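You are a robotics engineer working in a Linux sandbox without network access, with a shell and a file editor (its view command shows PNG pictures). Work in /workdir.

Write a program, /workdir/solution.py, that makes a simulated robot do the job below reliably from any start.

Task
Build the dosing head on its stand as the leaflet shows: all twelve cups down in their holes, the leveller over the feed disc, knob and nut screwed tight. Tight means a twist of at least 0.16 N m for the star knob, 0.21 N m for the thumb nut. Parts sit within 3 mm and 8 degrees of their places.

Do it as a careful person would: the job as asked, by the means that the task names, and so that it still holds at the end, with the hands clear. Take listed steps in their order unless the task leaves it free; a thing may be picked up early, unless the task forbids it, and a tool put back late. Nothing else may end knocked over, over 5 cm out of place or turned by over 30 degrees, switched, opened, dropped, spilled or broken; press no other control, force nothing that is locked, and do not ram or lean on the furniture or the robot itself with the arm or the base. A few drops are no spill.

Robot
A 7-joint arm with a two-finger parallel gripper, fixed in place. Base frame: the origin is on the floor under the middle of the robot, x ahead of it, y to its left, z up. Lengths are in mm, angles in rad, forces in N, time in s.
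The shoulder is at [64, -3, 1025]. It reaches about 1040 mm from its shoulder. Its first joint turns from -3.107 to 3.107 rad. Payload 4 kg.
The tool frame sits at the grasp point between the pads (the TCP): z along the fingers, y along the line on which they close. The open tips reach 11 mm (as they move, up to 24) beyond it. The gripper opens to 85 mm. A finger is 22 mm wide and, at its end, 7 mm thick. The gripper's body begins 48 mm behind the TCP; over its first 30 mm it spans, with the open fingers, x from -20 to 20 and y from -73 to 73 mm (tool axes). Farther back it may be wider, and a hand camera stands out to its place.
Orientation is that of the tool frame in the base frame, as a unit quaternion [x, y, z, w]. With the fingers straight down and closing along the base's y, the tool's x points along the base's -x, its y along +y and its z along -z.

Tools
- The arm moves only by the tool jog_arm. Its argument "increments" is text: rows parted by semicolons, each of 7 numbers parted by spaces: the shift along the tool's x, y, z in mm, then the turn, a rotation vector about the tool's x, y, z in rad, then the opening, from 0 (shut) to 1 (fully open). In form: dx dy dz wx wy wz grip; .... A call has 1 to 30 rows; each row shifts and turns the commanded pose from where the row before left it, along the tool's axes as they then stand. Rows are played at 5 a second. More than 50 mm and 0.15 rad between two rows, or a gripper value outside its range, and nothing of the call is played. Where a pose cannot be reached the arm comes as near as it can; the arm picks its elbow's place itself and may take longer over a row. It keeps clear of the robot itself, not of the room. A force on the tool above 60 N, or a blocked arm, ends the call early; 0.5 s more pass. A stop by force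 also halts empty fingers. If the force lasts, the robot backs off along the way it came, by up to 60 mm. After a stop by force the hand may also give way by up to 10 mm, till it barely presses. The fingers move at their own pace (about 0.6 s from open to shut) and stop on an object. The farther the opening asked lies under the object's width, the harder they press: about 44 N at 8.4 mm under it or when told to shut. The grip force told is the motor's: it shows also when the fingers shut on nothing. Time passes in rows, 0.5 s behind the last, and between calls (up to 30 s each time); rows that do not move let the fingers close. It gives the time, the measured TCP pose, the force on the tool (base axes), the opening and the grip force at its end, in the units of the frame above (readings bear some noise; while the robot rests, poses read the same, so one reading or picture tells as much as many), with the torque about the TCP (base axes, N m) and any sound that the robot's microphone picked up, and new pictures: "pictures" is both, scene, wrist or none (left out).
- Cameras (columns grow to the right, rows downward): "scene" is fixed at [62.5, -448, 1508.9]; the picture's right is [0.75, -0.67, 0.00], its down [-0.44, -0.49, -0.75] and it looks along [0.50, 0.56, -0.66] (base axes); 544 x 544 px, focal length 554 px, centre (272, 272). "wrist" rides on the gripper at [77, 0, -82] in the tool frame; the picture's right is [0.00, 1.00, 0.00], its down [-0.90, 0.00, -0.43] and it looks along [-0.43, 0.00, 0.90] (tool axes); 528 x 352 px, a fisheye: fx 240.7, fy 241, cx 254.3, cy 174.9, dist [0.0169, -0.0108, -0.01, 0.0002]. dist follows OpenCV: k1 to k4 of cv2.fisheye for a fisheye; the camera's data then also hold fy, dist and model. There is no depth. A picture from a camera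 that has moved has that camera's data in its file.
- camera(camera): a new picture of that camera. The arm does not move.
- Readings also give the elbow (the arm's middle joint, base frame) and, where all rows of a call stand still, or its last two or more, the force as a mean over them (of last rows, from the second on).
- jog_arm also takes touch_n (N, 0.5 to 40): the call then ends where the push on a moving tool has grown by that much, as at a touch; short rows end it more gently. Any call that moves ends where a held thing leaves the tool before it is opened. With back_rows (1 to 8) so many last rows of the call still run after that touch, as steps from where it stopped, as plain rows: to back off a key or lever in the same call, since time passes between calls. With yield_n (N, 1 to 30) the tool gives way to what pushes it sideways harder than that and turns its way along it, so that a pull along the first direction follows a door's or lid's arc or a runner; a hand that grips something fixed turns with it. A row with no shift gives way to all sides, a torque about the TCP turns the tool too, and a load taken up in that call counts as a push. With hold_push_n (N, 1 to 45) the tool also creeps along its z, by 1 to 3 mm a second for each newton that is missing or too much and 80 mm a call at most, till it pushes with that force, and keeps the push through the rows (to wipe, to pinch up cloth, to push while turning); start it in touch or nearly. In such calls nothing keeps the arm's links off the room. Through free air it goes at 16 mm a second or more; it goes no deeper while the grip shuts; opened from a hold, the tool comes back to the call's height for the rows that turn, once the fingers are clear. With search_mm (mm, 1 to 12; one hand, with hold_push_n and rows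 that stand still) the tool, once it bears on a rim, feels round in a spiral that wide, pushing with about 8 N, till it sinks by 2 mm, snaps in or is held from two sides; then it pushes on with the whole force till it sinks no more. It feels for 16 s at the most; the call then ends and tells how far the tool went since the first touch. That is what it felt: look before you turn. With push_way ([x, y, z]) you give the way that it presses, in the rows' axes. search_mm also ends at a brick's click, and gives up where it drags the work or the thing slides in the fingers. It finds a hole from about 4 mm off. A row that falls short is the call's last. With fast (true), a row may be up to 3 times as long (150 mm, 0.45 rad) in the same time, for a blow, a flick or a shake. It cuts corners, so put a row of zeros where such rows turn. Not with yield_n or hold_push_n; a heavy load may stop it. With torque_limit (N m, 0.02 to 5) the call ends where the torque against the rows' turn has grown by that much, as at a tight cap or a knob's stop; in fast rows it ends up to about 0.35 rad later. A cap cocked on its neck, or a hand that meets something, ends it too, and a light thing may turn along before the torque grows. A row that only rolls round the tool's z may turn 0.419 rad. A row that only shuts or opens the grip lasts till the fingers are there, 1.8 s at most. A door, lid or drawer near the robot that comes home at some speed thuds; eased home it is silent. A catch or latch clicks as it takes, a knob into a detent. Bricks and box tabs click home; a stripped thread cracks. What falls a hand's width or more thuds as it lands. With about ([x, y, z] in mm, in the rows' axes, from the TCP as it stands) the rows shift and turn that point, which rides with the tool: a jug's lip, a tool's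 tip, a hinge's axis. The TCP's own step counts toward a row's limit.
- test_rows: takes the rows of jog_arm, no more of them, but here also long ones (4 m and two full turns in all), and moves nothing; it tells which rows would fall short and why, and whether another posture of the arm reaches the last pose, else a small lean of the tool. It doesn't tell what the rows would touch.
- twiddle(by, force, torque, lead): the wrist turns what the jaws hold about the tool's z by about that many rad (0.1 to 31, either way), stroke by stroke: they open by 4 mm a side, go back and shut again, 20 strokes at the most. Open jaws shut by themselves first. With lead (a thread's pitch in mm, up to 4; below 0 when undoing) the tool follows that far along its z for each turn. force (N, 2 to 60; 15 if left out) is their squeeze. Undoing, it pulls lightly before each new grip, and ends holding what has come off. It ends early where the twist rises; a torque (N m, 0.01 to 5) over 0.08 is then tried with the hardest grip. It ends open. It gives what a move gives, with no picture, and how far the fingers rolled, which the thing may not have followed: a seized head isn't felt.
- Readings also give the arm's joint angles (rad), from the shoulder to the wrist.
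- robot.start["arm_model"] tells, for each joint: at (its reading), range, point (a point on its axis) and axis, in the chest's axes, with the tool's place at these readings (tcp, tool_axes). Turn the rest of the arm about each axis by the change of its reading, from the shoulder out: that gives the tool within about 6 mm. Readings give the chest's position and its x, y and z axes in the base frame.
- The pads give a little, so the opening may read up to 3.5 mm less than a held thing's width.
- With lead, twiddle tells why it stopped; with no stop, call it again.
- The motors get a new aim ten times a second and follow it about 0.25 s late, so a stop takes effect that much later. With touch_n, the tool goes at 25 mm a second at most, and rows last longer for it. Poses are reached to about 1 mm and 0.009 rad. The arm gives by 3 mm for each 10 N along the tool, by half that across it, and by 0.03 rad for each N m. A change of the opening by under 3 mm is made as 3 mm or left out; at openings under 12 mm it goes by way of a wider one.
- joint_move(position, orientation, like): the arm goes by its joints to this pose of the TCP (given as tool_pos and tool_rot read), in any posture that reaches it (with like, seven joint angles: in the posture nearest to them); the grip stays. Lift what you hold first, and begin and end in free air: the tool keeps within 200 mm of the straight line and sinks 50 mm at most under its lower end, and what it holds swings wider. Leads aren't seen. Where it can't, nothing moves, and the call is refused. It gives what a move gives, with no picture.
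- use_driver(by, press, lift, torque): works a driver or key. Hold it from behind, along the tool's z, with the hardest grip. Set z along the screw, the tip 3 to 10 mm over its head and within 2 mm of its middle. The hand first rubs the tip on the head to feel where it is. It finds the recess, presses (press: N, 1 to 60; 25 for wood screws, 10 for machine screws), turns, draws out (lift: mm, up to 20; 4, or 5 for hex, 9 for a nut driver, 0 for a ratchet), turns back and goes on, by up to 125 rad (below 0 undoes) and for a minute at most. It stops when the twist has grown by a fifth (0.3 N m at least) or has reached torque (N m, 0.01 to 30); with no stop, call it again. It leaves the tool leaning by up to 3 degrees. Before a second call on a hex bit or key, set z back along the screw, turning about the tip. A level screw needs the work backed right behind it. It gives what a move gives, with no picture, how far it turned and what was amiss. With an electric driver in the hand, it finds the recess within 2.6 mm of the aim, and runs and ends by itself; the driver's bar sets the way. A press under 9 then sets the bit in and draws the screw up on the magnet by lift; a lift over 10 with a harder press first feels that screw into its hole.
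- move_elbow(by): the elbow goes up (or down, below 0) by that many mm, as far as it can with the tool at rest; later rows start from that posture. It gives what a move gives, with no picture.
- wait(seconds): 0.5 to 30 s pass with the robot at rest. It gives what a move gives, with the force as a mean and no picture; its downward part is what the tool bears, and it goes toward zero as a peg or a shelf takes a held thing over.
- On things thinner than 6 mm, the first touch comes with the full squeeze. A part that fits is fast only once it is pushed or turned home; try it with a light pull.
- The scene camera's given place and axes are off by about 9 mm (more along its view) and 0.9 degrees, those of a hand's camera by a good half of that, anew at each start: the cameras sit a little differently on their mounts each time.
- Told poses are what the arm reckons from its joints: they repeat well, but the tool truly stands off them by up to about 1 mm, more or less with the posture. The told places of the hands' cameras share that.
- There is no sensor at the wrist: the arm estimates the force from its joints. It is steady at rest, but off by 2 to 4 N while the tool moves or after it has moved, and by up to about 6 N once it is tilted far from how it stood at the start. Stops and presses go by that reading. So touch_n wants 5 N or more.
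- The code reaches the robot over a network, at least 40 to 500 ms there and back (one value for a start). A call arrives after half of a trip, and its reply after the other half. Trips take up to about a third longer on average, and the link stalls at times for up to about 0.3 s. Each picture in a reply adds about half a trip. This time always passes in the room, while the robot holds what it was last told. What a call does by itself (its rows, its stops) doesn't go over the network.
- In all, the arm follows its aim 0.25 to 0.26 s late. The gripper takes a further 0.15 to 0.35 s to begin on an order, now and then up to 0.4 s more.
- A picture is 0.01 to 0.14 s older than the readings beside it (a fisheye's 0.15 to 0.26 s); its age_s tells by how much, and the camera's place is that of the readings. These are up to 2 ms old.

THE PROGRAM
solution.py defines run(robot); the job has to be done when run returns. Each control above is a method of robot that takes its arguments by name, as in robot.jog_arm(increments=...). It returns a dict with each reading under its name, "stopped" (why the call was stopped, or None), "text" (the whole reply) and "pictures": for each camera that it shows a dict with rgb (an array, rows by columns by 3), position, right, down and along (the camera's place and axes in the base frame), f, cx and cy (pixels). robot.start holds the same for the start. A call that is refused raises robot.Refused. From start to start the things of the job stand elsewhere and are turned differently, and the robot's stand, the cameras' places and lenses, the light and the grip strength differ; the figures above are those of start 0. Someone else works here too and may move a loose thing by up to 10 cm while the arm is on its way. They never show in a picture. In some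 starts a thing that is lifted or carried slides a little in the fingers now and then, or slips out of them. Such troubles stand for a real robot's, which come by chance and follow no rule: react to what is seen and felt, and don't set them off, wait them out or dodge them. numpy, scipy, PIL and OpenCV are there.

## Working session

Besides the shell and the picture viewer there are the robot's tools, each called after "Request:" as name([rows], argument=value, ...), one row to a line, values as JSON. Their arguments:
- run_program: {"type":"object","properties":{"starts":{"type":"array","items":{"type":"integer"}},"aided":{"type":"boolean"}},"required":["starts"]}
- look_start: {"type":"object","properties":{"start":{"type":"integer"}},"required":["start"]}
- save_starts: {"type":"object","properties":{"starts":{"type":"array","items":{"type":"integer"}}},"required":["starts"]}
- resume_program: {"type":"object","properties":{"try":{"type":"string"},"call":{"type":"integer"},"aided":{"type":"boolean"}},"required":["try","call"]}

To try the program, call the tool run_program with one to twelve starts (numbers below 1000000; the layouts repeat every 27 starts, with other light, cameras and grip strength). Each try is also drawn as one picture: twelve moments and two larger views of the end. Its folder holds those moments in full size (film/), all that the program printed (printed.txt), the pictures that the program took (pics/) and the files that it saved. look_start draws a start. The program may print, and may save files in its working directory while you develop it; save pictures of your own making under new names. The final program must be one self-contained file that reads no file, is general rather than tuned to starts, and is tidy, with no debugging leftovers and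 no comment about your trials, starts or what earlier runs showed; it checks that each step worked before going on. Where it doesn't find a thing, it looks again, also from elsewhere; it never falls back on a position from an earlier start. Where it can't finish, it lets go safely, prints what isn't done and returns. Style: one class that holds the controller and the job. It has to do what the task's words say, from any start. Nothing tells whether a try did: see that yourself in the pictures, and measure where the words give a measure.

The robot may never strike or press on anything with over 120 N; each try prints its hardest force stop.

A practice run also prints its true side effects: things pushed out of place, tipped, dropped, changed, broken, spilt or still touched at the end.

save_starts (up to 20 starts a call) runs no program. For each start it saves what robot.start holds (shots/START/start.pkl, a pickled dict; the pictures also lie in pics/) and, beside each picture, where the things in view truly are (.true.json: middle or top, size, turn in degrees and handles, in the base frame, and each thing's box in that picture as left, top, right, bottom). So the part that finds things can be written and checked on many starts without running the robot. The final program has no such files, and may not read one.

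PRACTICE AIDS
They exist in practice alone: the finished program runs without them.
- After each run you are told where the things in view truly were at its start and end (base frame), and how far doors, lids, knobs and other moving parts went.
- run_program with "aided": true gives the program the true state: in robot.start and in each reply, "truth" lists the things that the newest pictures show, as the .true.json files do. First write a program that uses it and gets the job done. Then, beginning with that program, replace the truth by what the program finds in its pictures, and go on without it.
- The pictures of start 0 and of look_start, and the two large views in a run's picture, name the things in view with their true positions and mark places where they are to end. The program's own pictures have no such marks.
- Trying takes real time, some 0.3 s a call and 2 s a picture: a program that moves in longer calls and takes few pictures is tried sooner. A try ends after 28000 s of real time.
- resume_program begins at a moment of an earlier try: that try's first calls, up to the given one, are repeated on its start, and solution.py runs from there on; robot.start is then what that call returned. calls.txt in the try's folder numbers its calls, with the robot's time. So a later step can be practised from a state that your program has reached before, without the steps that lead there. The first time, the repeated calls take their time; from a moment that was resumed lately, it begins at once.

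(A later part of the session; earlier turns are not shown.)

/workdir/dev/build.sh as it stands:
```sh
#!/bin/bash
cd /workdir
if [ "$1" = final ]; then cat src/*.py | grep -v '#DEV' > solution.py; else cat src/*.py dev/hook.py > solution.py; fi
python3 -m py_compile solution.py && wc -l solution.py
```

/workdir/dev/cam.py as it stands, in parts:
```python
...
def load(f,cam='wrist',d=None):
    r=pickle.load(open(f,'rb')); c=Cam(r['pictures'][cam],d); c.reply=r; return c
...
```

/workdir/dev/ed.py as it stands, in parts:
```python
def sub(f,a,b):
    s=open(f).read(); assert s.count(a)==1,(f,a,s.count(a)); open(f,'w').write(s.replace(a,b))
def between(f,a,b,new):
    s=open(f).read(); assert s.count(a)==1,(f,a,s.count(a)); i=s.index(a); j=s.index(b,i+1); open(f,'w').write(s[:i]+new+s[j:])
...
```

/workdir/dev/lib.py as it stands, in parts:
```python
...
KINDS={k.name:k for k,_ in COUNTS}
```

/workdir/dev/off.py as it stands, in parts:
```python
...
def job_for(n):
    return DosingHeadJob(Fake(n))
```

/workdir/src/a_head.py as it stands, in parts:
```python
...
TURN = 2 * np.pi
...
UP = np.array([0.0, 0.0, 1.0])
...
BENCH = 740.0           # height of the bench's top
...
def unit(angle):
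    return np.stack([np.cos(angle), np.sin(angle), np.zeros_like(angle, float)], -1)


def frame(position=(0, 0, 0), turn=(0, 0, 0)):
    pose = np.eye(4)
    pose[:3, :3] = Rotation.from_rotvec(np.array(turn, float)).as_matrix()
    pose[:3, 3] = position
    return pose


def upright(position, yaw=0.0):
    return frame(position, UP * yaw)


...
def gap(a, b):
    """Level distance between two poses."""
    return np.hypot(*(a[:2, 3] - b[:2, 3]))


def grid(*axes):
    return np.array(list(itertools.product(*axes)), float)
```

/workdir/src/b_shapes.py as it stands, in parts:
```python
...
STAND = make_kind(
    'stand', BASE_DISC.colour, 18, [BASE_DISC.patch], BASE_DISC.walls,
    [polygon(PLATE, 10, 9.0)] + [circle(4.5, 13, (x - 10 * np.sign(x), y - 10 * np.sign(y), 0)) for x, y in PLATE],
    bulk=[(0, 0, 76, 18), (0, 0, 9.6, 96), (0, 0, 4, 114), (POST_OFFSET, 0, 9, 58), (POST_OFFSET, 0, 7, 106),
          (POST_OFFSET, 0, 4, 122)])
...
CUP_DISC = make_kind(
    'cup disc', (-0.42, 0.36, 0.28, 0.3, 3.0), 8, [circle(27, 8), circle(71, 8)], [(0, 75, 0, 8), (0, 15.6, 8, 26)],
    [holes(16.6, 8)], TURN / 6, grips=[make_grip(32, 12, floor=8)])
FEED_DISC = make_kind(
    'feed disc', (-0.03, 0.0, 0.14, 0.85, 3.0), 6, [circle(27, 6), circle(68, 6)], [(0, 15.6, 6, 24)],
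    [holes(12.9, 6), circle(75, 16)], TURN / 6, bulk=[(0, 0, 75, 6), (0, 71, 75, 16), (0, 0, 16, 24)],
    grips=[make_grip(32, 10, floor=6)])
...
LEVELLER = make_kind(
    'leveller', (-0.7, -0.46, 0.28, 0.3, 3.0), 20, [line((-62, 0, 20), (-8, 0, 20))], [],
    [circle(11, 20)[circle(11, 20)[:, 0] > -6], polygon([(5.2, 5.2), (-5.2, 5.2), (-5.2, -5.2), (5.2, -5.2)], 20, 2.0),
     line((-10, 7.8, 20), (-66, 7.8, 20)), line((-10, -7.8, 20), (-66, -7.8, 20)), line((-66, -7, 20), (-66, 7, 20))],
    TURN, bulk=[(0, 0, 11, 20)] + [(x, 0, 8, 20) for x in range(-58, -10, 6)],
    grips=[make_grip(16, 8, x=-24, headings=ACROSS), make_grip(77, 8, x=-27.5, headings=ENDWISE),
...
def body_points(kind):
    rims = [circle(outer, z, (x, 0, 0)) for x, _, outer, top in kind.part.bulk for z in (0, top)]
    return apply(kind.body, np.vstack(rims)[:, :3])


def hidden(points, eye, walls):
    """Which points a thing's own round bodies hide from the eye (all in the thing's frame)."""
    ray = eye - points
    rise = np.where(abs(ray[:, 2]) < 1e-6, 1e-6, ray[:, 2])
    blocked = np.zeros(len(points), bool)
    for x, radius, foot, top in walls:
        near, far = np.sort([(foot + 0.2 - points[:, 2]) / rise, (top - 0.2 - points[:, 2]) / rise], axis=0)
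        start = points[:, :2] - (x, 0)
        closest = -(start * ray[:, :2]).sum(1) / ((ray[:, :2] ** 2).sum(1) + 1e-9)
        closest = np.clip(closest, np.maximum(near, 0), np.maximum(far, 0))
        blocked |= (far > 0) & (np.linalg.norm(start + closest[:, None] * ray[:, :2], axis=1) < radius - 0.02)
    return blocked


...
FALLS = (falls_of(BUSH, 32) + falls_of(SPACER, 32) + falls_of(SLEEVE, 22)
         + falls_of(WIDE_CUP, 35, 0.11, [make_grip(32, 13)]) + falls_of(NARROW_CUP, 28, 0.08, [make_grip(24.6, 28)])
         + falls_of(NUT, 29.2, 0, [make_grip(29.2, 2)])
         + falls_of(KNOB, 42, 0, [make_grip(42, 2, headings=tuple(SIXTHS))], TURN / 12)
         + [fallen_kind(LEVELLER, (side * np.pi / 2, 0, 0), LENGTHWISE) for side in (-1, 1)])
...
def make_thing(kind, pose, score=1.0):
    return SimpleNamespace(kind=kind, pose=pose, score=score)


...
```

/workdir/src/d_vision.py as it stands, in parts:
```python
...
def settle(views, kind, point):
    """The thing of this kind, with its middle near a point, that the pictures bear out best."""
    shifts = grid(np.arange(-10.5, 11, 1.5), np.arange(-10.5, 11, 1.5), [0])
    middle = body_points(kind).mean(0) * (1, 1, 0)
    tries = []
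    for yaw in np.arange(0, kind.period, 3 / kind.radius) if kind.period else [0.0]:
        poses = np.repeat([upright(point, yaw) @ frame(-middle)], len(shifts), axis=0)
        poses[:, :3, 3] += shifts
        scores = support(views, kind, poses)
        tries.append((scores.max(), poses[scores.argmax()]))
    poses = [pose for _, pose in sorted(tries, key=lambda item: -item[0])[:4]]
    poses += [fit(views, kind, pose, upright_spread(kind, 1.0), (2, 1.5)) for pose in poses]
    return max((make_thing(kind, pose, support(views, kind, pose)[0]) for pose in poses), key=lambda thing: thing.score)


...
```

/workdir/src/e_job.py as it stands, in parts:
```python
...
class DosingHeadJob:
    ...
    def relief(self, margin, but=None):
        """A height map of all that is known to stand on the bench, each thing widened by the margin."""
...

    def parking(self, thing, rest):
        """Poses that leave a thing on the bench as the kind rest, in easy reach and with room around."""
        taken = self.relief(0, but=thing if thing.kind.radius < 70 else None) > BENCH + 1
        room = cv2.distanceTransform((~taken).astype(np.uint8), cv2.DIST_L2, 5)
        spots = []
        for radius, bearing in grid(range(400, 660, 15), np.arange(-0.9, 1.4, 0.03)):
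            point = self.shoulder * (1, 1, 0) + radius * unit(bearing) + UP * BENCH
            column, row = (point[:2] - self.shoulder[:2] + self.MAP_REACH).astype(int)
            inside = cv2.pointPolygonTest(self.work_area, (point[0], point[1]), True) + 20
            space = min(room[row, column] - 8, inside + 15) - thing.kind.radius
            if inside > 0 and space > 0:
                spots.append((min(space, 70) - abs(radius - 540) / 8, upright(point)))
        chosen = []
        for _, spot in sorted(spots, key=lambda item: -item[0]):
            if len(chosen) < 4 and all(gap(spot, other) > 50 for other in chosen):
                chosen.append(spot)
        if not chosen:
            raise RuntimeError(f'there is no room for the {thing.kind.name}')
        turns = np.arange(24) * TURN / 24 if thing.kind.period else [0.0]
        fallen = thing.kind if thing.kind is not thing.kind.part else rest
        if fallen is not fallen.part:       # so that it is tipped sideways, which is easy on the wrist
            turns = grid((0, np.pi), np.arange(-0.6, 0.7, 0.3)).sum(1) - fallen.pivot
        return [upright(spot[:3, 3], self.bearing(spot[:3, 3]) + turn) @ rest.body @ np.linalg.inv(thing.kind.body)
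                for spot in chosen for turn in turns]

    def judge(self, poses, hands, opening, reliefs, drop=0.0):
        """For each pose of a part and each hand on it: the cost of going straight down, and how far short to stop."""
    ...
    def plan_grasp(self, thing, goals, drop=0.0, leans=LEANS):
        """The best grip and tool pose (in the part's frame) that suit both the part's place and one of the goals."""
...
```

```bash
cd /workdir; sed -n 400,760p src/e_job.py; cat dev/hook.py dev/sum.sh dev/ed.py dev/off.py dev/lib.py
```

```text
    def judge(self, poses, hands, opening, reliefs, drop=0.0):
        """For each pose of a part and each hand on it: the cost of going straight down, and how far short to stop."""
        cloud, poses = hand_cloud(opening), np.array(poses)[:, None]
        lifted = poses.copy()
        lifted[..., 2, 3] = BENCH + self.TRAVEL_HEIGHT
        tools, raised = (poses @ hands).reshape(-1, 4, 4), (lifted @ hands).reshape(-1, 4, 4)
        costs = np.maximum(strain(self.shoulder, tools), strain(self.shoulder, raised))
        short = np.full(len(tools), 100.0)
        easy = np.flatnonzero(costs < 100)
        short[easy] = np.maximum(0, 1.5 - self.headroom(reliefs[0], tools[easy], cloud).min(-1, initial=100))
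        costs += 0.4 * short + 100 * (short > drop)
        easy = np.flatnonzero(costs < 100)
        sight = np.linspace((62, 0, -62), (15, 0, 12), 12)
        for relief in reliefs[1:]:
            room = self.headroom(relief, tools[easy], np.vstack([cloud] + [sight] * 4)) + short[easy, None]
            costs[easy] += np.minimum(np.clip(1 - room, 0, 8).sum(-1) / 30, 5)
        return costs, short

    def reliefs(self, but=None):
        return [self.relief(margin, but) for margin in (2.5, 6, 12)]

    def plan_grasp(self, thing, goals, drop=0.0, leans=LEANS):
        """The best grip and tool pose (in the part's frame) that suit both the part's place and one of the goals."""
        kind, reliefs = thing.kind, self.reliefs(thing)
        best, plan = 100.0, None
        for (rank, grip), lean in itertools.product(enumerate(kind.grips), leans):
            cost = 2.0 * (lean != 0) + 2.0 * abs(lean) + 4.0 * (lean < 0) + 10 * rank
            if cost > best:
                continue
            headings = np.array(grip.headings or np.arange(48) * TURN / 48)
            hands = np.array([grasp(grip, heading, lean) for heading in headings])
            picks = self.judge([thing.pose], hands, grip.opening, self.reliefs() if grip.askew else reliefs)[0]
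            if cost + picks.min() > best:
                continue
            puts = self.judge(goals, hands, grip.release, reliefs, drop)[0].reshape(len(goals), -1)
            alike = abs(wrap(headings[:, None] - headings, kind.period)) < 0.01 if kind.period else True
            costs = cost + picks + np.where(alike, puts.min(0), np.inf).min(-1)
            if costs.min() < best:
                best, plan = costs.min(), SimpleNamespace(grip=grip, hand=hands[costs.argmin()])
        log('plan', kind.name, round(best, 1), plan and (round(float(plan.hand[2, 0]), 2), plan.grip.width, plan.grip.tips))  #DEV
        return plan

    def plan_release(self, goals, drop=0.0):
        """The best goal for the held part, turned as suits the hand, and how far above it to let go."""
        turns = np.arange(0, TURN - 0.01, self.held.kind.period or TURN / 48)
        poses = np.array([goal @ upright((0, 0, 0), turn) for goal in goals for turn in turns])
        costs, short = self.judge(poses, np.linalg.inv(self.held.pose), self.held.grip.release, self.reliefs(), drop + 2)
        best = costs.argmin()
        log('release', poses[best][:3, 3].round(1), round(costs[best], 1), round(short[best], 1))  #DEV
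        if costs[best] >= 100:
            raise RuntimeError(f'the {self.held.kind.name} cannot be put down as it is held')
        return poses[best], short[best]

    # ------------------------------------------------------------ taking and putting

    def pick(self, thing, plan):
        """Takes a thing from the bench. Returns False if it, or what stands round it, is not as expected."""
        kind = thing.kind
        self.opening = plan.grip.opening
        tool = thing.pose @ plan.hand
        view = self.look_from(tool)
        before = thing.pose
        self.update_map([view], thing.pose[:3, 3], 150)
        if not any(other is thing for other in self.loose) or any(self.short_of(part) for part, _, _ in self.lost):
            return False
        turn = yaw_of(thing.pose) - yaw_of(before)
        thing.pose = upright(thing.pose[:3, 3], yaw_of(before) + (wrap(turn, kind.period) if kind.period else 0))
        tool = thing.pose @ plan.hand
        if self.judge([thing.pose], plan.hand, self.opening, [self.relief(1.5, thing)])[0][0] >= 100:
            return False
        if self.lower(shifted(tool, UP * (kind.height - plan.grip.tips + 14))) > 3:
            raise RuntimeError(f'the hand met something above the {kind.name}')
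        close = self.look()
        thing.pose, sure = locate(close, kind, thing.pose)
        log('sure', kind.name, round(sure, 2))  #DEV
        if sure < (0.3 if kind is kind.part else 0.2):
            self.forget(thing, () if kind is kind.part else rests_of(kind.part))
            return False
        self.learn_mount([view, close], [thing])
        thing.pose = locate(close, kind, thing.pose)[0]
        log('close', (thing.pose @ plan.hand - tool)[:2, 3], round(sure, 2), self.mount[:3, 3])  #DEV
        tool = thing.pose @ plan.hand
        self.move([shifted(tool, UP * (self.aim[2, 3] - tool[2, 3] - 4))])
        if self.lower(tool) > 3.5:
            raise RuntimeError(f'the fingers met something beside the {kind.name}')
        self.set_opening(0, pictures='wrist')
        if abs(self.reply['grip_width'] - plan.grip.width) > 4.8:
            self.set_opening(plan.grip.opening)
            self.forget(thing, [rest for rest in rests_of(kind.part) if rest is not kind or rest.solids])
            return False
        self.loose = [other for other in self.loose if other is not thing]
        self.held = SimpleNamespace(kind=kind, grip=plan.grip, pose=self.measure_grasp(thing, plan.grip))
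        return True

    def measure_grasp(self, thing, grip):
        """The pose in the tool frame of a thing just gripped. It is midway between the pads."""
        view, kind = make_view(self.reply, self.mount), thing.kind
        to_tool = np.linalg.inv(view.tool)

        def centred(pose):
            return shifted(pose, -view.tool[:3, 1] * apply(to_tool @ pose, np.array([grip.x, 0, grip.tips]))[1])

        pose = centred(thing.pose)
        if grip.askew:
            pose = best_of([view], kind, [pose @ upright(x * unit(yaw_of(view.tool) - yaw_of(pose)), turn)
                                          for x, turn in grid(range(-6, 7, 2), np.arange(-1.6, 1.6, 0.03))])
        pose = fit([view], kind, pose, upright_spread(kind, 0.6))
        log('grasp', *[apply(to_tool @ p, np.array([grip.x, 0, grip.tips])) for p in (thing.pose, pose)], support([view], kind, pose), self.reply['grip_width'])  #DEV
        return to_tool @ centred(pose)

    def check_hold(self, view):
        """Measures the held part afresh, as it may slide in the fingers. Returns whether it has moved much."""
        kind, pose = self.held.kind, view.tool @ self.held.pose
        slides = np.arange(-14, 4.1, 0.5)
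        scores = support([view], kind, [shifted(pose, UP * slide) for slide in slides]) - 0.01 * abs(slides)
        slid = fit([view], kind, shifted(pose, UP * slides[scores.argmax()]), [0.1, 0.1, 0.7, 0, 0, 0.01 * bool(kind.period)])
        pivot = view.tool @ frame((0, 0, fingertip(self.held.grip.width) - 6))
        tilted = [pivot @ frame(turn=(0, tilt, 0)) @ np.linalg.inv(pivot) @ pose for tilt in np.arange(-0.3, 0.31, 0.06)]
        shifts = grid(np.arange(-4, 4.1), np.arange(-12, 3.1)) @ [unit(heading_of(view.tool)), UP]
        moved = best_of([view], kind, [shifted(start, shift) for start in tilted for shift in shifts])
        moved = fit([view], kind, moved, [1, 1, 1, 0.03, 0.03, 0.03 * bool(kind.period)])
        plain, free = support([view], kind, slid)[0], support([view], kind, moved)[0]
        log('hold', support([view], kind, pose).round(2), round(plain, 2), (slid - pose)[:3, 3], round(free, 2), (moved - pose)[:3, 3], moved[:2, 2], truth_of(self, kind, slid), round(heading_of(view.tool), 2), 'MOVED' * int(free > plain + 0.25))  #DEV
        self.held.pose = np.linalg.inv(view.tool) @ (moved if free > plain + 0.25 else slid)
        return free > plain + 0.25 or abs(slid - pose)[2, 3] > 4

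    def tool_for(self, pose, above=0.0):
        """The tool pose that has the held part at this pose, or that far above it."""
        return shifted(pose, UP * above) @ np.linalg.inv(self.held.pose)

    def let_go(self):
        width, self.held = self.reply['grip_width'], None
        self.set_opening(width + 9)

    def set_down(self, rest=None, trusted=True):
        """Puts the held part on a free spot of the bench: as it was taken, or tipped into the kind rest.

        Unless it stands upright and is trusted to, it is looked at afresh before it is taken again.
        """
        kind = self.held.kind
        thing = make_thing(kind, self.tool @ self.held.pose)
        thing.pose, above = self.plan_release(self.parking(thing, rest or kind), self.SET_DOWN_DROP)
        self.travel(self.tool_for(thing.pose))
        if self.check_hold(self.look()):
            self.travel(self.tool_for(thing.pose))
        if self.lower(self.tool_for(thing.pose, above - 1), touch=6) > 7:
            raise RuntimeError(f'the {kind.name} met something above the bench')
        self.let_go()
        if kind is kind.part and not rest and trusted:
            self.loose.append(thing)
        else:
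            self.lost.append((kind.part, thing.pose[:3, 3], rests_of(kind.part)))

    def shift(self, thing, rest=None):
        """Takes a thing and sets it down in easy reach. Returns False if there is no way to hold it for that."""
        plan = self.plan_grasp(thing, self.parking(thing, rest or thing.kind), self.SET_DOWN_DROP)
        if plan and self.pick(thing, plan):
            self.set_down(rest)
        return bool(plan)

    def acquire(self, step):
        """Gets the step's part into the hand, held so that it can be fitted.

        A fallen part is first stood up, an awkward one is set down nearer, and a crowded one is given room.
        """
        for _ in range(14):
            thing = self.find(step.kind)
            if thing.kind is not step.kind:
                if self.shift(thing, thing.kind.righted):
                    continue
            elif on_bench(thing):
                plan = self.plan_grasp(thing, self.homes(step), step.drop, [0.0] if step.plumb else self.LEANS)
                if plan and self.pick(thing, plan):
                    return
                if plan:
                    continue
            near = sorted(self.loose, key=lambda other: gap(other.pose, thing.pose) - other.kind.radius * (other is not thing) / 2)
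            if not any(self.shift(other) for other in near if gap(other.pose, thing.pose) - other.kind.radius < 90):
                raise RuntimeError(f'the {thing.kind.name} cannot be gripped where it is')
        raise RuntimeError(f'the {step.kind.name} could not be taken')

    # ------------------------------------------------------------ fitting

    def measure_disc(self, view, kind):
        """Fits a disc on the spindle, with the cups that it carries, to a picture. This also tells the spindle's axis."""
        disc, model = self.latest(kind), top_of(kind)
        cups = [t for t in self.built if t.kind is (WIDE_CUP if kind is CUP_DISC else NARROW_CUP)]
        for cup in cups:
            centre = (np.linalg.inv(disc.pose) @ cup.pose)[:3, 3]
            free = np.linalg.norm(model.edges[:, :2] - centre[:2], axis=1) > cup.kind.radius + 1
            model.edges = np.vstack([model.edges[free], top_of(cup.kind).edges + (*centre, 0, 0, 0)])
        if self.held:
            view = without(view, [apply(view.tool @ self.held.pose, 1.05 * body_points(self.held.kind))])
        pose = fit([view], model, disc.pose, [1, 1, 0, 0, 0, 0.03], (4, 2.5, 1.5, 1.5))
        log('disc', pose[:2, 3], np.degrees(yaw_of(pose)).round(1), support([view], model, pose))  #DEV
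        if support([view], model, pose)[0] > 0.45:
            for thing in cups:
                thing.pose = pose @ np.linalg.inv(disc.pose) @ thing.pose
            disc.pose = pose
            self.axes.append(pose[:2, 3])
            self.stand.pose[:2, 3] = np.mean(self.axes, axis=0)

    def line_up(self, step):
        """Carries the held part to just over its place. Returns its pose when home, and how far above that to let go."""
        ahead = step.entry - step.foot
        for _ in range(3):
            home, above = self.plan_release(self.homes(step), step.drop)
            self.travel(self.tool_for(home))
            self.lower(self.tool_for(home, ahead + 12))
            view = self.look()
            if not self.check_hold(view):
                break
            if step.plumb:
                raise RuntimeError(f'the {step.kind.name} has shifted in the fingers')
        if step.place not in ('spindle', 'post'):
            self.measure_disc(view, step.place)
            home = upright(min(self.homes(step), key=lambda hole: gap(hole, home))[:3, 3], yaw_of(home))
        for height in (6, 3.5):
            self.move([self.tool_for(home, ahead + height)])
        log('entry', (self.tool @ self.held.pose - home)[:3, 3])  #DEV
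        return home, above

    def height_over(self, pose):
        return (self.tool @ self.held.pose - pose)[2, 3]

    def feel_in(self, step, home, above):
        """Gets a part that bears on a rim to go in, by small shifts and turns. Returns the pose at which it did."""
        stuck = self.tool[2, 3]
        if lean_of(self.tool) < 0.06 and step.kind.radius < 70 and step.place in ('spindle', 'post'):
            self.follow([], still=3, hold_push_n=9, search_mm=4)
            shift = (self.tool @ self.held.pose - home)[:3, 3] * (1, 1, 0)
            log('search', shift, self.height_over(home), self.reply['stopped'])  #DEV
            if self.tool[2, 3] < stuck - 3:
                return shifted(home, shift * min(1, 1.5 / np.linalg.norm(shift)))
        self.move([shifted(self.aim, UP * 3)])
        self.check_hold(self.look())
        height = self.height_over(home)
        turns = [(0, 0, turn) for turn in (0.03, -0.03, 0.06, -0.06) if step.kind in (CUP_DISC, FEED_DISC, LEVELLER)]
        shifts = [radius * unit(angle) for radius, count in ((1.1, 6), (2.2, 10), (3.3, 14))
                  for angle in np.arange(count) * TURN / count]
        for x, y, turn in [(0, 0, 0)] + turns + shifts:
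            trial = upright(home[:3, 3] + (x, y, 0), yaw_of(home) + turn)
            self.move([shifted(self.aim, UP * (self.tool_for(trial, height) - self.aim)[2, 3]), self.tool_for(trial, height)])
            self.follow([self.tool_for(trial, max(height - 9, above))], touch_n=7)
            if self.height_over(home) < max(height - 6.5, self.deep_enough(step, above)):
                log('probe', round(x, 1), round(y, 1), turn)  #DEV
                return trial
        raise RuntimeError(f'the {step.kind.name} does not go in')

    @staticmethod
    def deep_enough(step, above):
        """The height over its home under which a part has gone in as far as it can be brought."""
        return max(above + 3, step.inside)

    def insert(self, step):
        """Carries the held part to its place and lowers it in. Returns its pose when home."""
        home, above = self.line_up(step)
        pose = home
        for _ in range(4):
            self.lower(self.tool_for(pose, above))
            if self.deep_enough(step, above) < self.height_over(home) < step.entry - step.foot - 4:
                self.lower(self.tool_for(pose, above), touch=13)
            log('lowered', round(self.height_over(home), 1), round(above, 1))  #DEV
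            if self.height_over(home) < self.deep_enough(step, above):
                return home
            pose = self.feel_in(step, pose, above)
        raise RuntimeError(f'the {step.kind.name} does not go home')

    def tighten(self):
        """Screws the held part down until the twist rises, and once more to be sure. Returns whether it did."""
        self.held, stops = None, 0
        for _ in range(10):
            self.take(self.robot.twiddle(by=25, force=15, torque=self.TWIST, lead=self.THREAD_PITCH))
            self.opening = min(self.reply['grip_width'], FULL_OPENING)
            stops = stops + 1 if 'twist' in (self.reply['stopped'] or '') else 0
            log('twiddle', self.reply['tool_pos'], self.reply.get('fingers rolled'), self.reply['stopped'])  #DEV
            if stops == 2 or 'nothing' in (self.reply['stopped'] or ''):
                break
        return stops == 2

    def standing_proud(self, view, thing):
        """How far a fitted part is above its place, going by its top face; None if it does not show."""
        kind = thing.kind
        moves = grid((-1, 0, 1), (-1, 0, 1), np.arange(-3, 30.1), np.arange(0, kind.period, 0.1) if kind is KNOB else [0])
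        poses = [shifted(thing.pose @ upright((0, 0, 0), move[3]), move[:3]) for move in moves]
        scores = support([view], top_of(kind), poses) - 0.03 * abs(moves[:, :2]).sum(1)
        best, seated = scores.argmax(), scores[moves[:, 2] < 2.5].max()
        log('proud', moves[best], scores[best].round(2), seated.round(2), truth_of(self, kind, thing.pose))  #DEV
        if scores[best] < 0.3:
            return None
        return 0.0 if seated > scores[best] - 0.08 else moves[best, 2]

    def install(self, step):
        """Fits the step's part and sees that it is home."""
        self.acquire(step)
        thing, grip = make_thing(step.kind, self.insert(step)), self.held.grip
        tight = self.tighten() if step.kind in (KNOB, NUT) else self.let_go()
        tips = self.aim[2, 3] - fingertip(grip.width) * np.cos(lean_of(self.aim))
        self.move([shifted(self.aim, UP * max(thing.pose[2, 3] + step.kind.height + 22 - tips, 10))])
        view = self.look()
        proud = self.standing_proud(view, thing)
        if proud is None:
            self.opening = FULL_OPENING
            proud = self.standing_proud(self.look_from(self.vantage(thing.pose[:3, 3] * (1, 1, 0) + UP * BENCH)), thing)
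        if proud is None:
            self.lost.append((step.kind, thing.pose[:3, 3], rests_of(step.kind)))
            raise RuntimeError(f'the {step.kind.name} is not in its place')
        if step.kind in (KNOB, NUT) and (proud or not tight):
            self.faults.append(f'tightening the {step.kind.name}')
        elif proud:
            self.loose.append(make_thing(step.kind, shifted(thing.pose, UP * proud)))
            raise RuntimeError(f'the {step.kind.name} stands {proud:.0f} mm proud')
        self.built.append(thing)
        self.steps.pop(0)
        if step.kind in (CUP_DISC, FEED_DISC):
            self.measure_disc(view, step.kind)
        if step.kind is SLEEVE:
            log('sleeve', thing.pose[:2, 3], locate(view, top_of(SLEEVE), thing.pose)[0][:2, 3])  #DEV
            thing.pose = locate(view, top_of(SLEEVE), thing.pose)[0]

    def persist(self, action, tries):
        """Does an action, and after a setback does it again, beginning with empty fingers."""
        for _ in range(tries):
            try:
                if self.held:
                    self.set_down(trusted=False)
                action()
                return True
            except (RuntimeError, self.robot.Refused) as setback:
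                print(f'Setback: {setback}.')
                log('SETBACK', setback)  #DEV
        return False

    def stand_clear(self):
        """Goes up and back from the work."""
        bearing = self.bearing(self.tool[:3, 3])
        self.travel(self.eye_at(self.shoulder * (1, 1, 0) + 450 * unit(bearing) + UP * (BENCH + 350), bearing, 0.0))

    def work(self):
        going = self.persist(self.survey, 2)
        while going and self.steps:
            log('STEP', self.steps[0].kind.name, self.reply['clock'])  #DEV
            going = self.persist(lambda: self.install(self.steps[0]), 7)
        if not self.persist(self.stand_clear, 2) and self.held:
            self.lower(shifted(self.aim, -UP * 300))
            self.let_go()
            self.persist(self.stand_clear, 1)
        undone = self.faults + [step.kind.name for step in self.steps]
        print(f'Not done: {", ".join(undone)}.' if undone else 'The dosing head is built.')


def run(robot):
    DosingHeadJob(robot).work()


# ================= development hook (not part of the final program)
import pickle as _pk, time as _tm
np.set_printoptions(suppress=True, precision=2, linewidth=250)
_LOG = []
def log(*a):
    with open('log.txt', 'a') as f: print(*a, file=f)
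def truth_of(job, kind, pose, view=None):
    c = apply(pose @ kind.body, UP * kind.part.height / 2 + ((-27, 0, 0) if kind.part is LEVELLER else (0, 0, 0)))
    T = [t for t in getattr(job.robot, 'truth', []) if kind.part.name in t['name']]
    if not T: return ''
    t = min(T, key=lambda t: np.linalg.norm(np.array(t['centre']) - c))
    return 'true-believed %s tilt %s' % ((np.array(t['centre']) - c).round(1), t.get('tilt'))
class _Spy:
    def __init__(s, r): s._r = r; s.start = r.start; s.Refused = r.Refused; s.n = 0; s.pics = 0; s.truth = []
    def __getattr__(s, name):
        f = getattr(s._r, name)
        def call(**k):
            r = f(**k); s.n += 1
            d = {a: b for a, b in r.items() if a not in ('pictures', 'text')}
            if r.get('pictures'):
                s.pics += 1; s.truth = r.get('truth', [])
                d['pictures'] = {c: {a: b for a, b in p.items() if a != 'rgb'} for c, p in r['pictures'].items()}; d['pic'] = s.pics
                log('  [pic %d call %d]' % (s.pics, s.n))
            d['args'] = k; d['call'] = s.n; d['name'] = name
            with open('replies.pkl', 'ab') as g: _pk.dump(d, g)
            extra = [l for l in r['text'].split('\n') if l.split(':')[0] not in ('clock', 'tool_pos', 'tool_rot', 'ft_force', 'torque', 'grip_width', 'grasp_force', 'joint angles', 'elbow', 'chest position', 'chest axes', 'mean force', "joints allow a turn about the tool's z of", 'fingers rolled', 'strokes') and 'changed by as much' not in l and 'twist at' not in l]
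            if extra: log('  ! call', s.n, r.get('clock'), r.get('tool_pos'), r.get('grip_width'), extra)
            return r
        return call
def _snap(job):
    pack = lambda t: (t.kind.name, t.pose.copy(), t.score)
    return dict(mount=job.mount, stand=job.stand and job.stand.pose.copy(), leaflet=job.leaflet, work_area=job.work_area, shoulder=job.shoulder,
                loose=[pack(t) for t in job.loose], built=[pack(t) for t in job.built], left=len(job.steps), pic=job.robot.pics, call=job.robot.n)
class _Job(DosingHeadJob):
    snaps = None
    def _keep(s, tag, **more):
        s.snaps = (s.snaps or []) + [dict(_snap(s), tag=tag, **more)]; _pk.dump(s.snaps, open('snaps.pkl', 'wb'))
    def survey(s):
        super().survey(); s._keep('survey')
    def recognise(s, views, rests, middle, reach):
        s._keep('recognise', n=len(views), rests=[k.name for k in rests], middle=middle, reach=reach); super().recognise(views, rests, middle, reach)
def run(robot):
    t = _tm.process_time(); job = _Job(_Spy(robot)); job.work(); _pk.dump(_snap(job), open('state.pkl', 'wb')); log('END cpu', round(_tm.process_time() - t), 'left', len(job.steps))
#!/bin/bash
# short summary of unusual events in runs
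for d in "$@"; do echo "== $d"; grep -E '^(mount|SETB|forget|search|probe|END|  !)|MOVED' $d/log.txt | grep -v 'first touch' | cut -c1-170; done
def sub(f,a,b):
    s=open(f).read(); assert s.count(a)==1,(f,a,s.count(a)); open(f,'w').write(s.replace(a,b))
def between(f,a,b,new):
    s=open(f).read(); assert s.count(a)==1,(f,a,s.count(a)); i=s.index(a); j=s.index(b,i+1); open(f,'w').write(s[:i]+new+s[j:])
A,B,C,D,J=('/workdir/src/'+n for n in ('a_head.py','b_shapes.py','c_hand.py','d_vision.py','e_job.py'))
exec(open('/workdir/dev/lib.py').read())
class Fake:
    Refused=Exception
    def __init__(s,n): s.start=pickle.load(open(f'/workdir/shots/{n}/start.pkl','rb'))
def job_for(n):
    return DosingHeadJob(Fake(n))
import sys,glob,pickle,json,time
exec(''.join(open(f).read() for f in sorted(glob.glob('/workdir/src/*.py'))))
def V(f,mount=np.eye(4)):
    r=pickle.load(open(f,'rb')); v=make_view(r,mount); v.reply=r; v.name=f.split('/')[-1][:-4]; return v
def save(f,rgb): cv2.imwrite(f,np.ascontiguousarray(np.clip(rgb,0,255).astype(np.uint8)[:,:,::-1]))
def tile(ims,cols):
    ims=list(ims)
    while len(ims)%cols: ims.append(ims[0]*0)
    return np.vstack([np.hstack(ims[i:i+cols]) for i in range(0,len(ims),cols)])
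def over(v,kind,pose,size=380,pad=10,txt=None):
    e=outline(kind,pose,v.camera[:3,3]); uv=project(v,apply(pose,e[:,:3])); m=(uv.min(0)+uv.max(0))/2; h=(uv.max(0)-uv.min(0)).max()/2+pad; sc=size/(2*h)
    im=cv2.warpAffine(np.clip(v.image,0,255).astype(np.uint8),np.array([[sc,0,size/2-m[0]*sc],[0,sc,size/2-m[1]*sc]]),(size,size),flags=cv2.INTER_CUBIC)
    ok=sample(v.clear,uv)>.99
    for u,o in zip((uv-m)*sc+size/2,ok): cv2.circle(im,(int(u[0]*16),int(u[1]*16)),18,(255,0,255) if o else (0,255,255),-1,cv2.LINE_AA,4)
    cv2.putText(im,txt or getattr(v,'name',''),(4,16),0,.5,(255,255,0),1); return im
np.set_printoptions(suppress=True,precision=2,linewidth=220)
def log(*a): print(*a)
def truth_of(*a): return ''
def replies(d):
    L=[]; f=open(d+'/replies.pkl','rb')
    while True:
        try: L.append(pickle.load(f))
        except EOFError: return L
def P(d,n,mount=np.eye(4),L=None):
    r=[r for r in (L or replies(d)) if r.get('pic')==n][0]
    r['pictures']['wrist']['rgb']=cv2.imread(sorted(glob.glob(d+'/pics/*_wrist.png'),key=lambda f:int(f.split('/')[-1].split('_')[0]))[n])[:,:,::-1].copy(); v=make_view(r,mount); v.reply=r; v.name=str(n); return v

def state(d):
    return pickle.load(open(d+'/state.pkl','rb'))
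def picks(d):
    """(kind name, [pic far, pic close, pic grasp]) from a run's log"""
    out=[]; pics=[]; name=None
    for l in open(d+'/log.txt'):
        if l.startswith('STEP'): name=' '.join(l.split()[1:-1])
        if l.startswith('  [pic'): pics.append(int(l.split()[1]))
        if l.startswith('grasp'): out.append((name,pics[-3:]))
    return out
KINDS={k.name:k for k,_ in COUNTS}
```

View /workdir/start0/pics/000_scene.png

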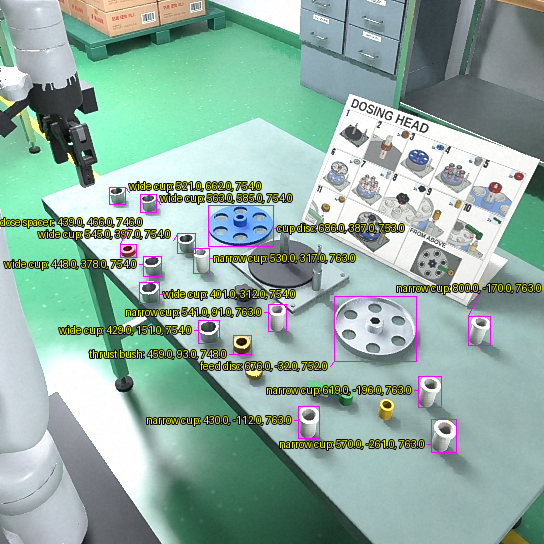

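```bash
cd /workdir; ls; ls runs; cat dev/exp_drop.py | head -60; cat dev/mk.sh
```

```text
__pycache__
dev
pics
runs
shots
solution.py
src
start0
v
002_start1
004_start0
005_start0
006_start0
007_start0
007_start1
007_start2
007_start3
007_start4
007_start5
007_start6
007_start7
007_start8
008_start0
009_start0
010_start0
011_start0
012_start0
013_start0
014_start1
014_start11
014_start2
014_start3
015_start15
015_start24
015_start4
015_start5
015_start6
015_start7
016_start24
017_start5
018_start8
018_start9
019_start9
# practice only: lays chosen parts on their side or upside down, then runs the recovery on each
def run(robot):
    job = _Job(_Spy(robot)); job.survey()
    for part,times in PARTS:
        step=make_step(part,'spindle',120,124); log('STEP',part.name); falls=rests_of(part)[1:]
        def spoil():
            goal=falls[-1] if times==2 else falls[0]
            for _ in range(6):
                job.find(part); things=job.known(part)[0]
                thing=min(things,key=lambda t:(t.kind is part,gap(t.pose,frame(job.shoulder))))
                rest=goal if thing.kind is goal.righted else goal.righted
                if thing.kind is goal: return
                if not job.shift(thing,rest): job.shift(thing)
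        def recover():
            job.acquire(step); log('GOT',part.name,truth_of(job,part,job.tool@job.held.pose)); job.set_down()
        job.persist(spoil,1); log('SPOILT'); job.persist(recover,3)
    job.persist(job.stand_clear,2)
    _pk.dump(_snap(job), open('state.pkl', 'wb'))
mk () 
{ 
    ( cat src/*.py dev/hook.py;
    echo "$1";
    cat dev/exp_drop.py ) > solution.py;
    python3 -m py_compile solution.py
}
```

```bash
cd /workdir; cat > /tmp/e.py <<'EOF'
exec(open('/workdir/dev/ed.py').read())
between(J,"    def parking(self, thing, rest):","    def judge(",'''    def parking(self, thing, rest):
        """Poses that leave a thing on the bench as the kind rest, in easy reach and with room around."""
        taken = self.relief(0, but=thing if thing.kind.radius < 70 else None) > BENCH + 1
        room = cv2.distanceTransform((~taken).astype(np.uint8), cv2.DIST_L2, 5)
        middle = middle_of(rest)
        extent = np.linalg.norm((body_points(rest) - middle)[:, :2], axis=1).max()
        spots = []
        for radius, bearing in grid(range(380, 720, 15), np.arange(-0.9, 1.4, 0.03)):
            point = self.shoulder * (1, 1, 0) + radius * unit(bearing) + UP * BENCH
            column, row = (point[:2] - self.shoulder[:2] + self.MAP_REACH).astype(int)
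            inside = cv2.pointPolygonTest(self.work_area, (point[0], point[1]), True) + 20
            space = min(room[row, column] - 6, inside + 15) - extent
            if inside > 0 and space > 0:
                spots.append((min(space, 70) - abs(radius - 540) / 8, upright(point)))
        chosen = []
        for _, spot in sorted(spots, key=lambda item: -item[0]):
            if len(chosen) < 4 and all(gap(spot, other) > 50 for other in chosen):
                chosen.append(spot)
        turns = np.arange(24) * TURN / 24 if thing.kind.period else [0.0]
        fallen = thing.kind if thing.kind is not thing.kind.part else rest
        if fallen is not fallen.part:       # so that it is tipped sideways, which is easy on the wrist
            turns = grid((0, np.pi), np.arange(-0.6, 0.7, 0.3)).sum(1) - fallen.pivot
        change = frame(-middle) @ rest.body @ np.linalg.inv(thing.kind.body)
        return [upright(spot[:3, 3], self.bearing(spot[:3, 3]) + turn) @ change for spot in chosen for turn in turns]

''')
sub(B,'''def hidden(points''','''def middle_of(kind):
    """The middle of a thing's footprint, in its own frame."""
    points = body_points(kind)
    return (points.min(0) + points.max(0)) * (0.5, 0.5, 0)


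def hidden(points''')
sub(D,"    middle = body_points(kind).mean(0) * (1, 1, 0)\n","    middle = middle_of(kind)\n")
sub(J,'''        plan = self.plan_grasp(thing, self.parking(thing, rest or thing.kind), self.SET_DOWN_DROP)
''','''        goals = self.parking(thing, rest or thing.kind)
        plan = goals and self.plan_grasp(thing, goals, self.SET_DOWN_DROP)
''')
sub(J,'''        turns = np.arange(0, TURN - 0.01, self.held.kind.period or TURN / 48)
''','''        if not goals:
            raise RuntimeError(f'there is no room for the {self.held.kind.name}')
        turns = np.arange(0, TURN - 0.01, self.held.kind.period or TURN / 48)
''')
EOF
python3 /tmp/e.py; cat > /tmp/k.py <<'EOF'
exec(open('/workdir/dev/off.py').read())
S=pickle.load(open('runs/019_start9/snaps.pkl','rb'))[0]
job=job_for(9)
job.mount=S['mount']; job.stand=make_thing(STAND,S['stand']); job.leaflet=S['leaflet']; job.work_area=S['work_area']
job.loose=[make_thing(KINDS[n],p,s) for n,p,s in S['loose']]
for t in job.loose:
    if t.kind in (LEVELLER,CUP_DISC,FEED_DISC): print(t.kind.name,len(job.parking(t,t.kind)))
# every fallen kind at a few yaws in the place of that part
for kind in FALLS:
    t0=[t for t in job.loose if t.kind is kind.part][0]
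    rest=[t for t in job.loose if t is not t0]; keep=job.loose
    out=[]
    for yaw in np.arange(0,TURN,TURN/6):
        t=make_thing(kind,upright(t0.pose[:3,3],yaw)); job.loose=rest+[t]
        _l=log; log=lambda *a:None
        p=job.plan_grasp(t,job.parking(t,kind.righted),3.0); q=p or job.plan_grasp(t,job.parking(t,kind),3.0); log=_l
        out.append('%.1f'%p.hand[2,0] if p else 'move' if q else 'NONE')
    job.loose=keep
    print(kind.name,t0.pose[:2,3].round(),out,flush=True)
EOF
time python3 /tmp/k.py
```

```text
feed disc 24
cup disc 24
leveller 96
toppled thrust bush [650. 525.] ['move', 'move', 'move', '0.7', 'move', 'move']
toppled dose spacer [577. 384.] ['move', 'move', '0.7', '-0.5', '-0.6', '0.8']
toppled post sleeve [530. 312.] ['move', 'move', '0.6', '-0.5', '-0.5', '0.6']
toppled wide cup [431. 395.] ['0.6', '-0.4', '0.6', '0.6', 'move', '0.6']
upturned wide cup [431. 395.] ['0.8', '0.8', '0.8', '0.8', '0.8', '0.8']
toppled narrow cup [463. -70.] ['move', 'move', '0.8', 'move', '0.5', 'move']
upturned narrow cup [463. -70.] ['0.8', '0.8', '0.8', '0.8', '0.8', '0.8']
toppled thumb nut [ 639. -212.] ['move', '0.7', '0.7', 'move', '0.7', 'move']
upturned thumb nut [ 639. -212.] ['0.7', '0.7', '0.7', '0.7', '0.7', '0.7']
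toppled star knob [535.  43.] ['move', '0.6', '0.7', 'move', '0.7', '0.7']
upturned star knob [535.  43.] ['0.7', '0.7', '0.7', '0.7', '0.7', '0.7']
toppled leveller [ 833. -186.] ['NONE', 'move', '0.8', 'NONE', 'move', 'move']
toppled leveller [ 833. -186.] ['NONE', 'move', 'move', 'NONE', '0.7', '0.8']
upturned leveller [ 833. -186.] ['NONE', 'move', 'move', 'NONE', '0.7', '0.8']
real	0m29.405s
user	0m26.866s
sys	0m1.314s
```

```bash
cd /workdir; dev/build.sh; rm -rf v/src_020; cp -r src v/src_020
```

```text
1525 solution.py
```

Request:
run_program(starts=[24,8,10,12], aided=true)

```text
start 24: the program ran to its end; ended at 977 s after 380 calls; force stops 0; side effects: none; picture: runs/020_start24/film.png
truly, at the start (base frame, mm): thrust bush middle [417.0, 581.0, 748.0], turned 112.0 degrees; cup disc middle [496.0, 459.0, 753.0], turned 116.0 degrees; wide cup middle [373.0, 664.0, 754.0], turned 17.0 degrees; wide cup middle [274.0, 417.0, 754.0], turned 108.0 degrees; wide cup middle [465.0, 297.0, 754.0], turned 145.0 degrees; wide cup middle [327.0, 353.0, 754.0], turned 20.0 degrees; wide cup middle [166.0, 598.0, 754.0], turned 112.0 degrees; wide cup middle [226.0, 469.0, 754.0], turned 161.0 degrees; dose spacer middle [378.0, 263.0, 746.0], turned -101.0 degrees; feed disc middle [761.0, 178.0, 752.0], turned -136.0 degrees; narrow cup middle [862.0, 3.0, 763.0], turned 173.0 degrees; narrow cup middle [499.0, 118.0, 763.0], turned 152.0 degrees; narrow cup middle [788.0, 14.0, 763.0], turned -19.0 degrees; narrow cup middle [704.0, -46.0, 763.0], turned 64.0 degrees; narrow cup middle [535.0, 264.0, 763.0], turned -179.0 degrees; narrow cup middle [632.0, 119.0, 763.0], turned -81.0 degrees
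truly, at the end (base frame, mm): cup disc middle [605.0, 336.0, 787.0], turned 75.0 degrees; wide cup middle [568.0, 299.0, 773.0], turned -16.0 degrees; wide cup middle [618.0, 286.0, 773.0], turned 98.0 degrees; feed disc middle [605.0, 336.0, 824.0], turned -105.0 degrees; narrow cup middle [655.0, 322.0, 799.0], turned 148.0 degrees; narrow cup middle [618.0, 285.0, 799.0], turned -159.0 degrees; narrow cup middle [641.0, 373.0, 799.0], turned 5.0 degrees; narrow cup middle [568.0, 298.0, 799.0], turned 51.0 degrees; narrow cup middle [592.0, 387.0, 799.0], turned -131.0 degrees; narrow cup middle [555.0, 349.0, 799.0], turned -77.0 degrees; post sleeve middle [674.0, 267.0, 811.0], turned -139.0 degrees; leaf leveller middle [910.0, 262.0, 750.0], turned 68.0 degrees; star knob middle [605.0, 336.0, 848.0], turned 105.0 degrees; thumb nut middle [868.0, 97.0, 748.0], turned 4.0 degrees
Setback: the leveller slipped out of the fingers.
Setback: the leveller cannot be gripped where it is.
Setback: the leveller cannot be gripped where it is.
Setback: the leveller cannot be gripped where it is.
Setback: the leveller cannot be gripped where it is.
Setback: the leveller cannot be gripped where it is.
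Setback: the leveller cannot be gripped where it is.
Not done: leveller, thumb nut.

start 8: the program ran to its end; ended at 1186 s after 430 calls; force stops 0; side effects: none; picture: runs/020_start8/film.png
truly, at the start (base frame, mm): thrust bush middle [368.0, 196.0, 748.0], turned 160.0 degrees; cup disc middle [447.0, 434.0, 753.0], turned -90.0 degrees; wide cup middle [393.0, 705.0, 754.0], turned 179.0 degrees; wide cup middle [453.0, 613.0, 754.0], turned 16.0 degrees; wide cup middle [350.0, 580.0, 754.0], turned -31.0 degrees; wide cup middle [521.0, 702.0, 754.0], turned -18.0 degrees; wide cup middle [345.0, 286.0, 754.0], turned 64.0 degrees; wide cup middle [442.0, 552.0, 754.0], turned -179.0 degrees; dose spacer middle [318.0, 137.0, 746.0], turned -28.0 degrees; feed disc middle [598.0, 6.0, 752.0], turned 91.0 degrees; narrow cup middle [320.0, -80.0, 763.0], turned 143.0 degrees; narrow cup middle [335.0, 10.0, 763.0], turned 126.0 degrees; narrow cup middle [431.0, -138.0, 763.0], turned 62.0 degrees; narrow cup middle [637.0, -134.0, 763.0], turned -77.0 degrees; narrow cup middle [344.0, -148.0, 763.0], turned -175.0 degrees; narrow cup middle [563.0, -189.0, 763.0], turned -150.0 degrees
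truly, at the end (base frame, mm): cup disc middle [565.0, 260.0, 787.0], turned -90.0 degrees; wide cup middle [513.0, 259.0, 773.0], turned -119.0 degrees; wide cup middle [539.0, 215.0, 773.0], turned -135.0 degrees; feed disc middle [565.0, 260.0, 824.0], turned 91.0 degrees; narrow cup middle [539.0, 305.0, 799.0], turned -113.0 degrees; narrow cup middle [591.0, 216.0, 799.0], turned 54.0 degrees; narrow cup middle [540.0, 215.0, 799.0], turned 105.0 degrees; narrow cup middle [617.0, 261.0, 799.0], turned -22.0 degrees; narrow cup middle [513.0, 260.0, 799.0], turned -120.0 degrees; narrow cup middle [591.0, 305.0, 799.0], turned -103.0 degrees; post sleeve middle [565.0, 163.0, 811.0], turned 81.0 degrees; leaf leveller middle [565.0, 190.0, 835.0], turned -90.0 degrees; star knob middle [565.0, 260.0, 848.0], turned 60.0 degrees; thumb nut middle [565.0, 163.0, 854.0], turned -72.0 degrees
Setback: the thumb nut has shifted in the fingers.
The dosing head is built.

start 10: the program ran to its end; ended at 12 s after 8 calls; force stops 0; side effects: none; picture: runs/020_start10/film.png
truly, at the start (base frame, mm): thrust bush middle [700.0, 393.0, 748.0], turned -118.0 degrees; cup disc middle [684.0, 565.0, 753.0], turned 167.0 degrees; wide cup middle [545.0, 479.0, 754.0], turned 81.0 degrees; wide cup middle [447.0, 474.0, 754.0], turned 175.0 degrees; wide cup middle [433.0, 553.0, 754.0], turned 112.0 degrees; wide cup middle [437.0, 660.0, 754.0], turned -173.0 degrees; wide cup middle [542.0, 660.0, 754.0], turned 4.0 degrees; wide cup middle [547.0, 376.0, 754.0], turned -35.0 degrees; dose spacer middle [475.0, 419.0, 746.0], turned -11.0 degrees; feed disc middle [683.0, 12.0, 752.0], turned -83.0 degrees; narrow cup middle [462.0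, 241.0, 763.0], turned -140.0 degrees; narrow cup middle [524.0, 88.0, 763.0], turned 166.0 degrees; narrow cup middle [614.0, -132.0, 763.0], turned 100.0 degrees; narrow cup middle [540.0, -63.0, 763.0], turned 72.0 degrees; narrow cup middle [523.0, -217.0, 763.0], turned -126.0 degrees; narrow cup middle [571.0, 202.0, 763.0], turned -27.0 degrees
truly, at the end (base frame, mm): thrust bush middle [700.0, 393.0, 748.0], turned -118.0 degrees; cup disc middle [684.0, 565.0, 753.0], turned 167.0 degrees; wide cup middle [545.0, 479.0, 754.0], turned 81.0 degrees; wide cup middle [447.0, 474.0, 754.0], turned 175.0 degrees; wide cup middle [433.0, 553.0, 754.0], turned 112.0 degrees; wide cup middle [437.0, 660.0, 754.0], turned -173.0 degrees; wide cup middle [542.0, 660.0, 754.0], turned 4.0 degrees; wide cup middle [547.0, 376.0, 754.0], turned -35.0 degrees; dose spacer middle [475.0, 419.0, 746.0], turned -11.0 degrees; feed disc middle [683.0, 12.0, 752.0], turned -83.0 degrees; narrow cup middle [462.0, 241.0, 763.0], turned -140.0 degrees; narrow cup middle [524.0, 88.0, 763.0], turned 166.0 degrees; narrow cup middle [614.0, -132.0, 763.0], turned 100.0 degrees; narrow cup middle [540.0, -63.0, 763.0], turned 72.0 degrees; narrow cup middle [523.0, -217.0, 763.0], turned -126.0 degrees; narrow cup middle [571.0, 202.0, 763.0], turned -27.0 degrees
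Setback: the arm did not arrive (None).
Setback: the arm did not arrive (None).
Setback: the arm did not arrive (None).
Setback: the arm did not arrive (None).
Not done: thrust bush, cup disc, wide cup, wide cup, wide cup, wide cup, wide cup, wide cup, dose spacer, feed disc, narrow cup, narrow cup, narrow cup, narrow cup, narrow cup, narrow cup, star knob, post sleeve, leveller, thumb nut.

start 12: the program ran to its end; ended at 994 s after 408 calls; force stops 0; side effects: doser wide cup on the floor; picture: runs/020_start12/film.png
truly, at the start (base frame, mm): thrust bush middle [432.0, 344.0, 748.0], turned 177.0 degrees; cup disc middle [691.0, 502.0, 753.0], turned -70.0 degrees; wide cup middle [455.0, 686.0, 754.0], turned -104.0 degrees; wide cup middle [631.0, 663.0, 754.0], turned -51.0 degrees; wide cup middle [526.0, 486.0, 754.0], turned -167.0 degrees; wide cup middle [507.0, 202.0, 754.0], turned 43.0 degrees; wide cup middle [522.0, 626.0, 754.0], turned -161.0 degrees; wide cup middle [534.0, 290.0, 754.0], turned 47.0 degrees; dose spacer middle [458.0, 120.0, 746.0], turned 12.0 degrees; feed disc middle [803.0, -122.0, 752.0], turned -155.0 degrees; narrow cup middle [606.0, -44.0, 763.0], turned 21.0 degrees; narrow cup middle [538.0, -156.0, 763.0], turned 146.0 degrees; narrow cup middle [543.0, 131.0, 763.0], turned 175.0 degrees; narrow cup middle [539.0, -2.0, 763.0], turned -41.0 degrees; narrow cup middle [460.0, 3.0, 763.0], turned -107.0 degrees; narrow cup middle [635.0, -135.0, 763.0], turned 85.0 degrees
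truly, at the end (base frame, mm): cup disc middle [665.0, 260.0, 787.0], turned -90.0 degrees; wide cup middle [612.0, 259.0, 773.0], turned -177.0 degrees; wide cup middle [691.0, 305.0, 773.0], turned 43.0 degrees; wide cup middle [639.0, 215.0, 773.0], turned -166.0 degrees; wide cup middle [323.0, 288.0, 14.0], turned 63.0 degrees; wide cup middle [638.0, 305.0, 773.0], turned 80.0 degrees; wide cup middle [691.0, 215.0, 773.0], turned 135.0 degrees; dose spacer middle [458.0, 120.0, 746.0], turned 12.0 degrees; feed disc middle [803.0, -122.0, 752.0], turned -155.0 degrees; narrow cup middle [606.0, -44.0, 763.0], turned 21.0 degrees; narrow cup middle [538.0, -156.0, 763.0], turned 146.0 degrees; narrow cup middle [543.0, 131.0, 763.0], turned 175.0 degrees; narrow cup middle [539.0, -2.0, 763.0], turned -41.0 degrees; narrow cup middle [460.0, 3.0, 763.0], turned -107.0 degrees; narrow cup middle [635.0, -135.0, 763.0], turned 85.0 degrees; post sleeve middle [475.0, 531.0, 753.0], turned -179.0 degrees
Setback: the cup disc slipped out of the fingers.
Setback: the wide cup slipped out of the fingers.
Setback: the wide cup slipped out of the fingers.
Setback: the wide cup slipped out of the fingers.
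Setback: no wide cup was found.
Setback: the toppled wide cup cannot be gripped where it is.
Setback: the toppled wide cup cannot be gripped where it is.
Setback: the toppled wide cup cannot be gripped where it is.
Setback: the toppled wide cup cannot be gripped where it is.
Not done: wide cup, dose spacer, feed disc, narrow cup, narrow cup, narrow cup, narrow cup, narrow cup, narrow cup, star knob, post sleeve, leveller, thumb nut.
```

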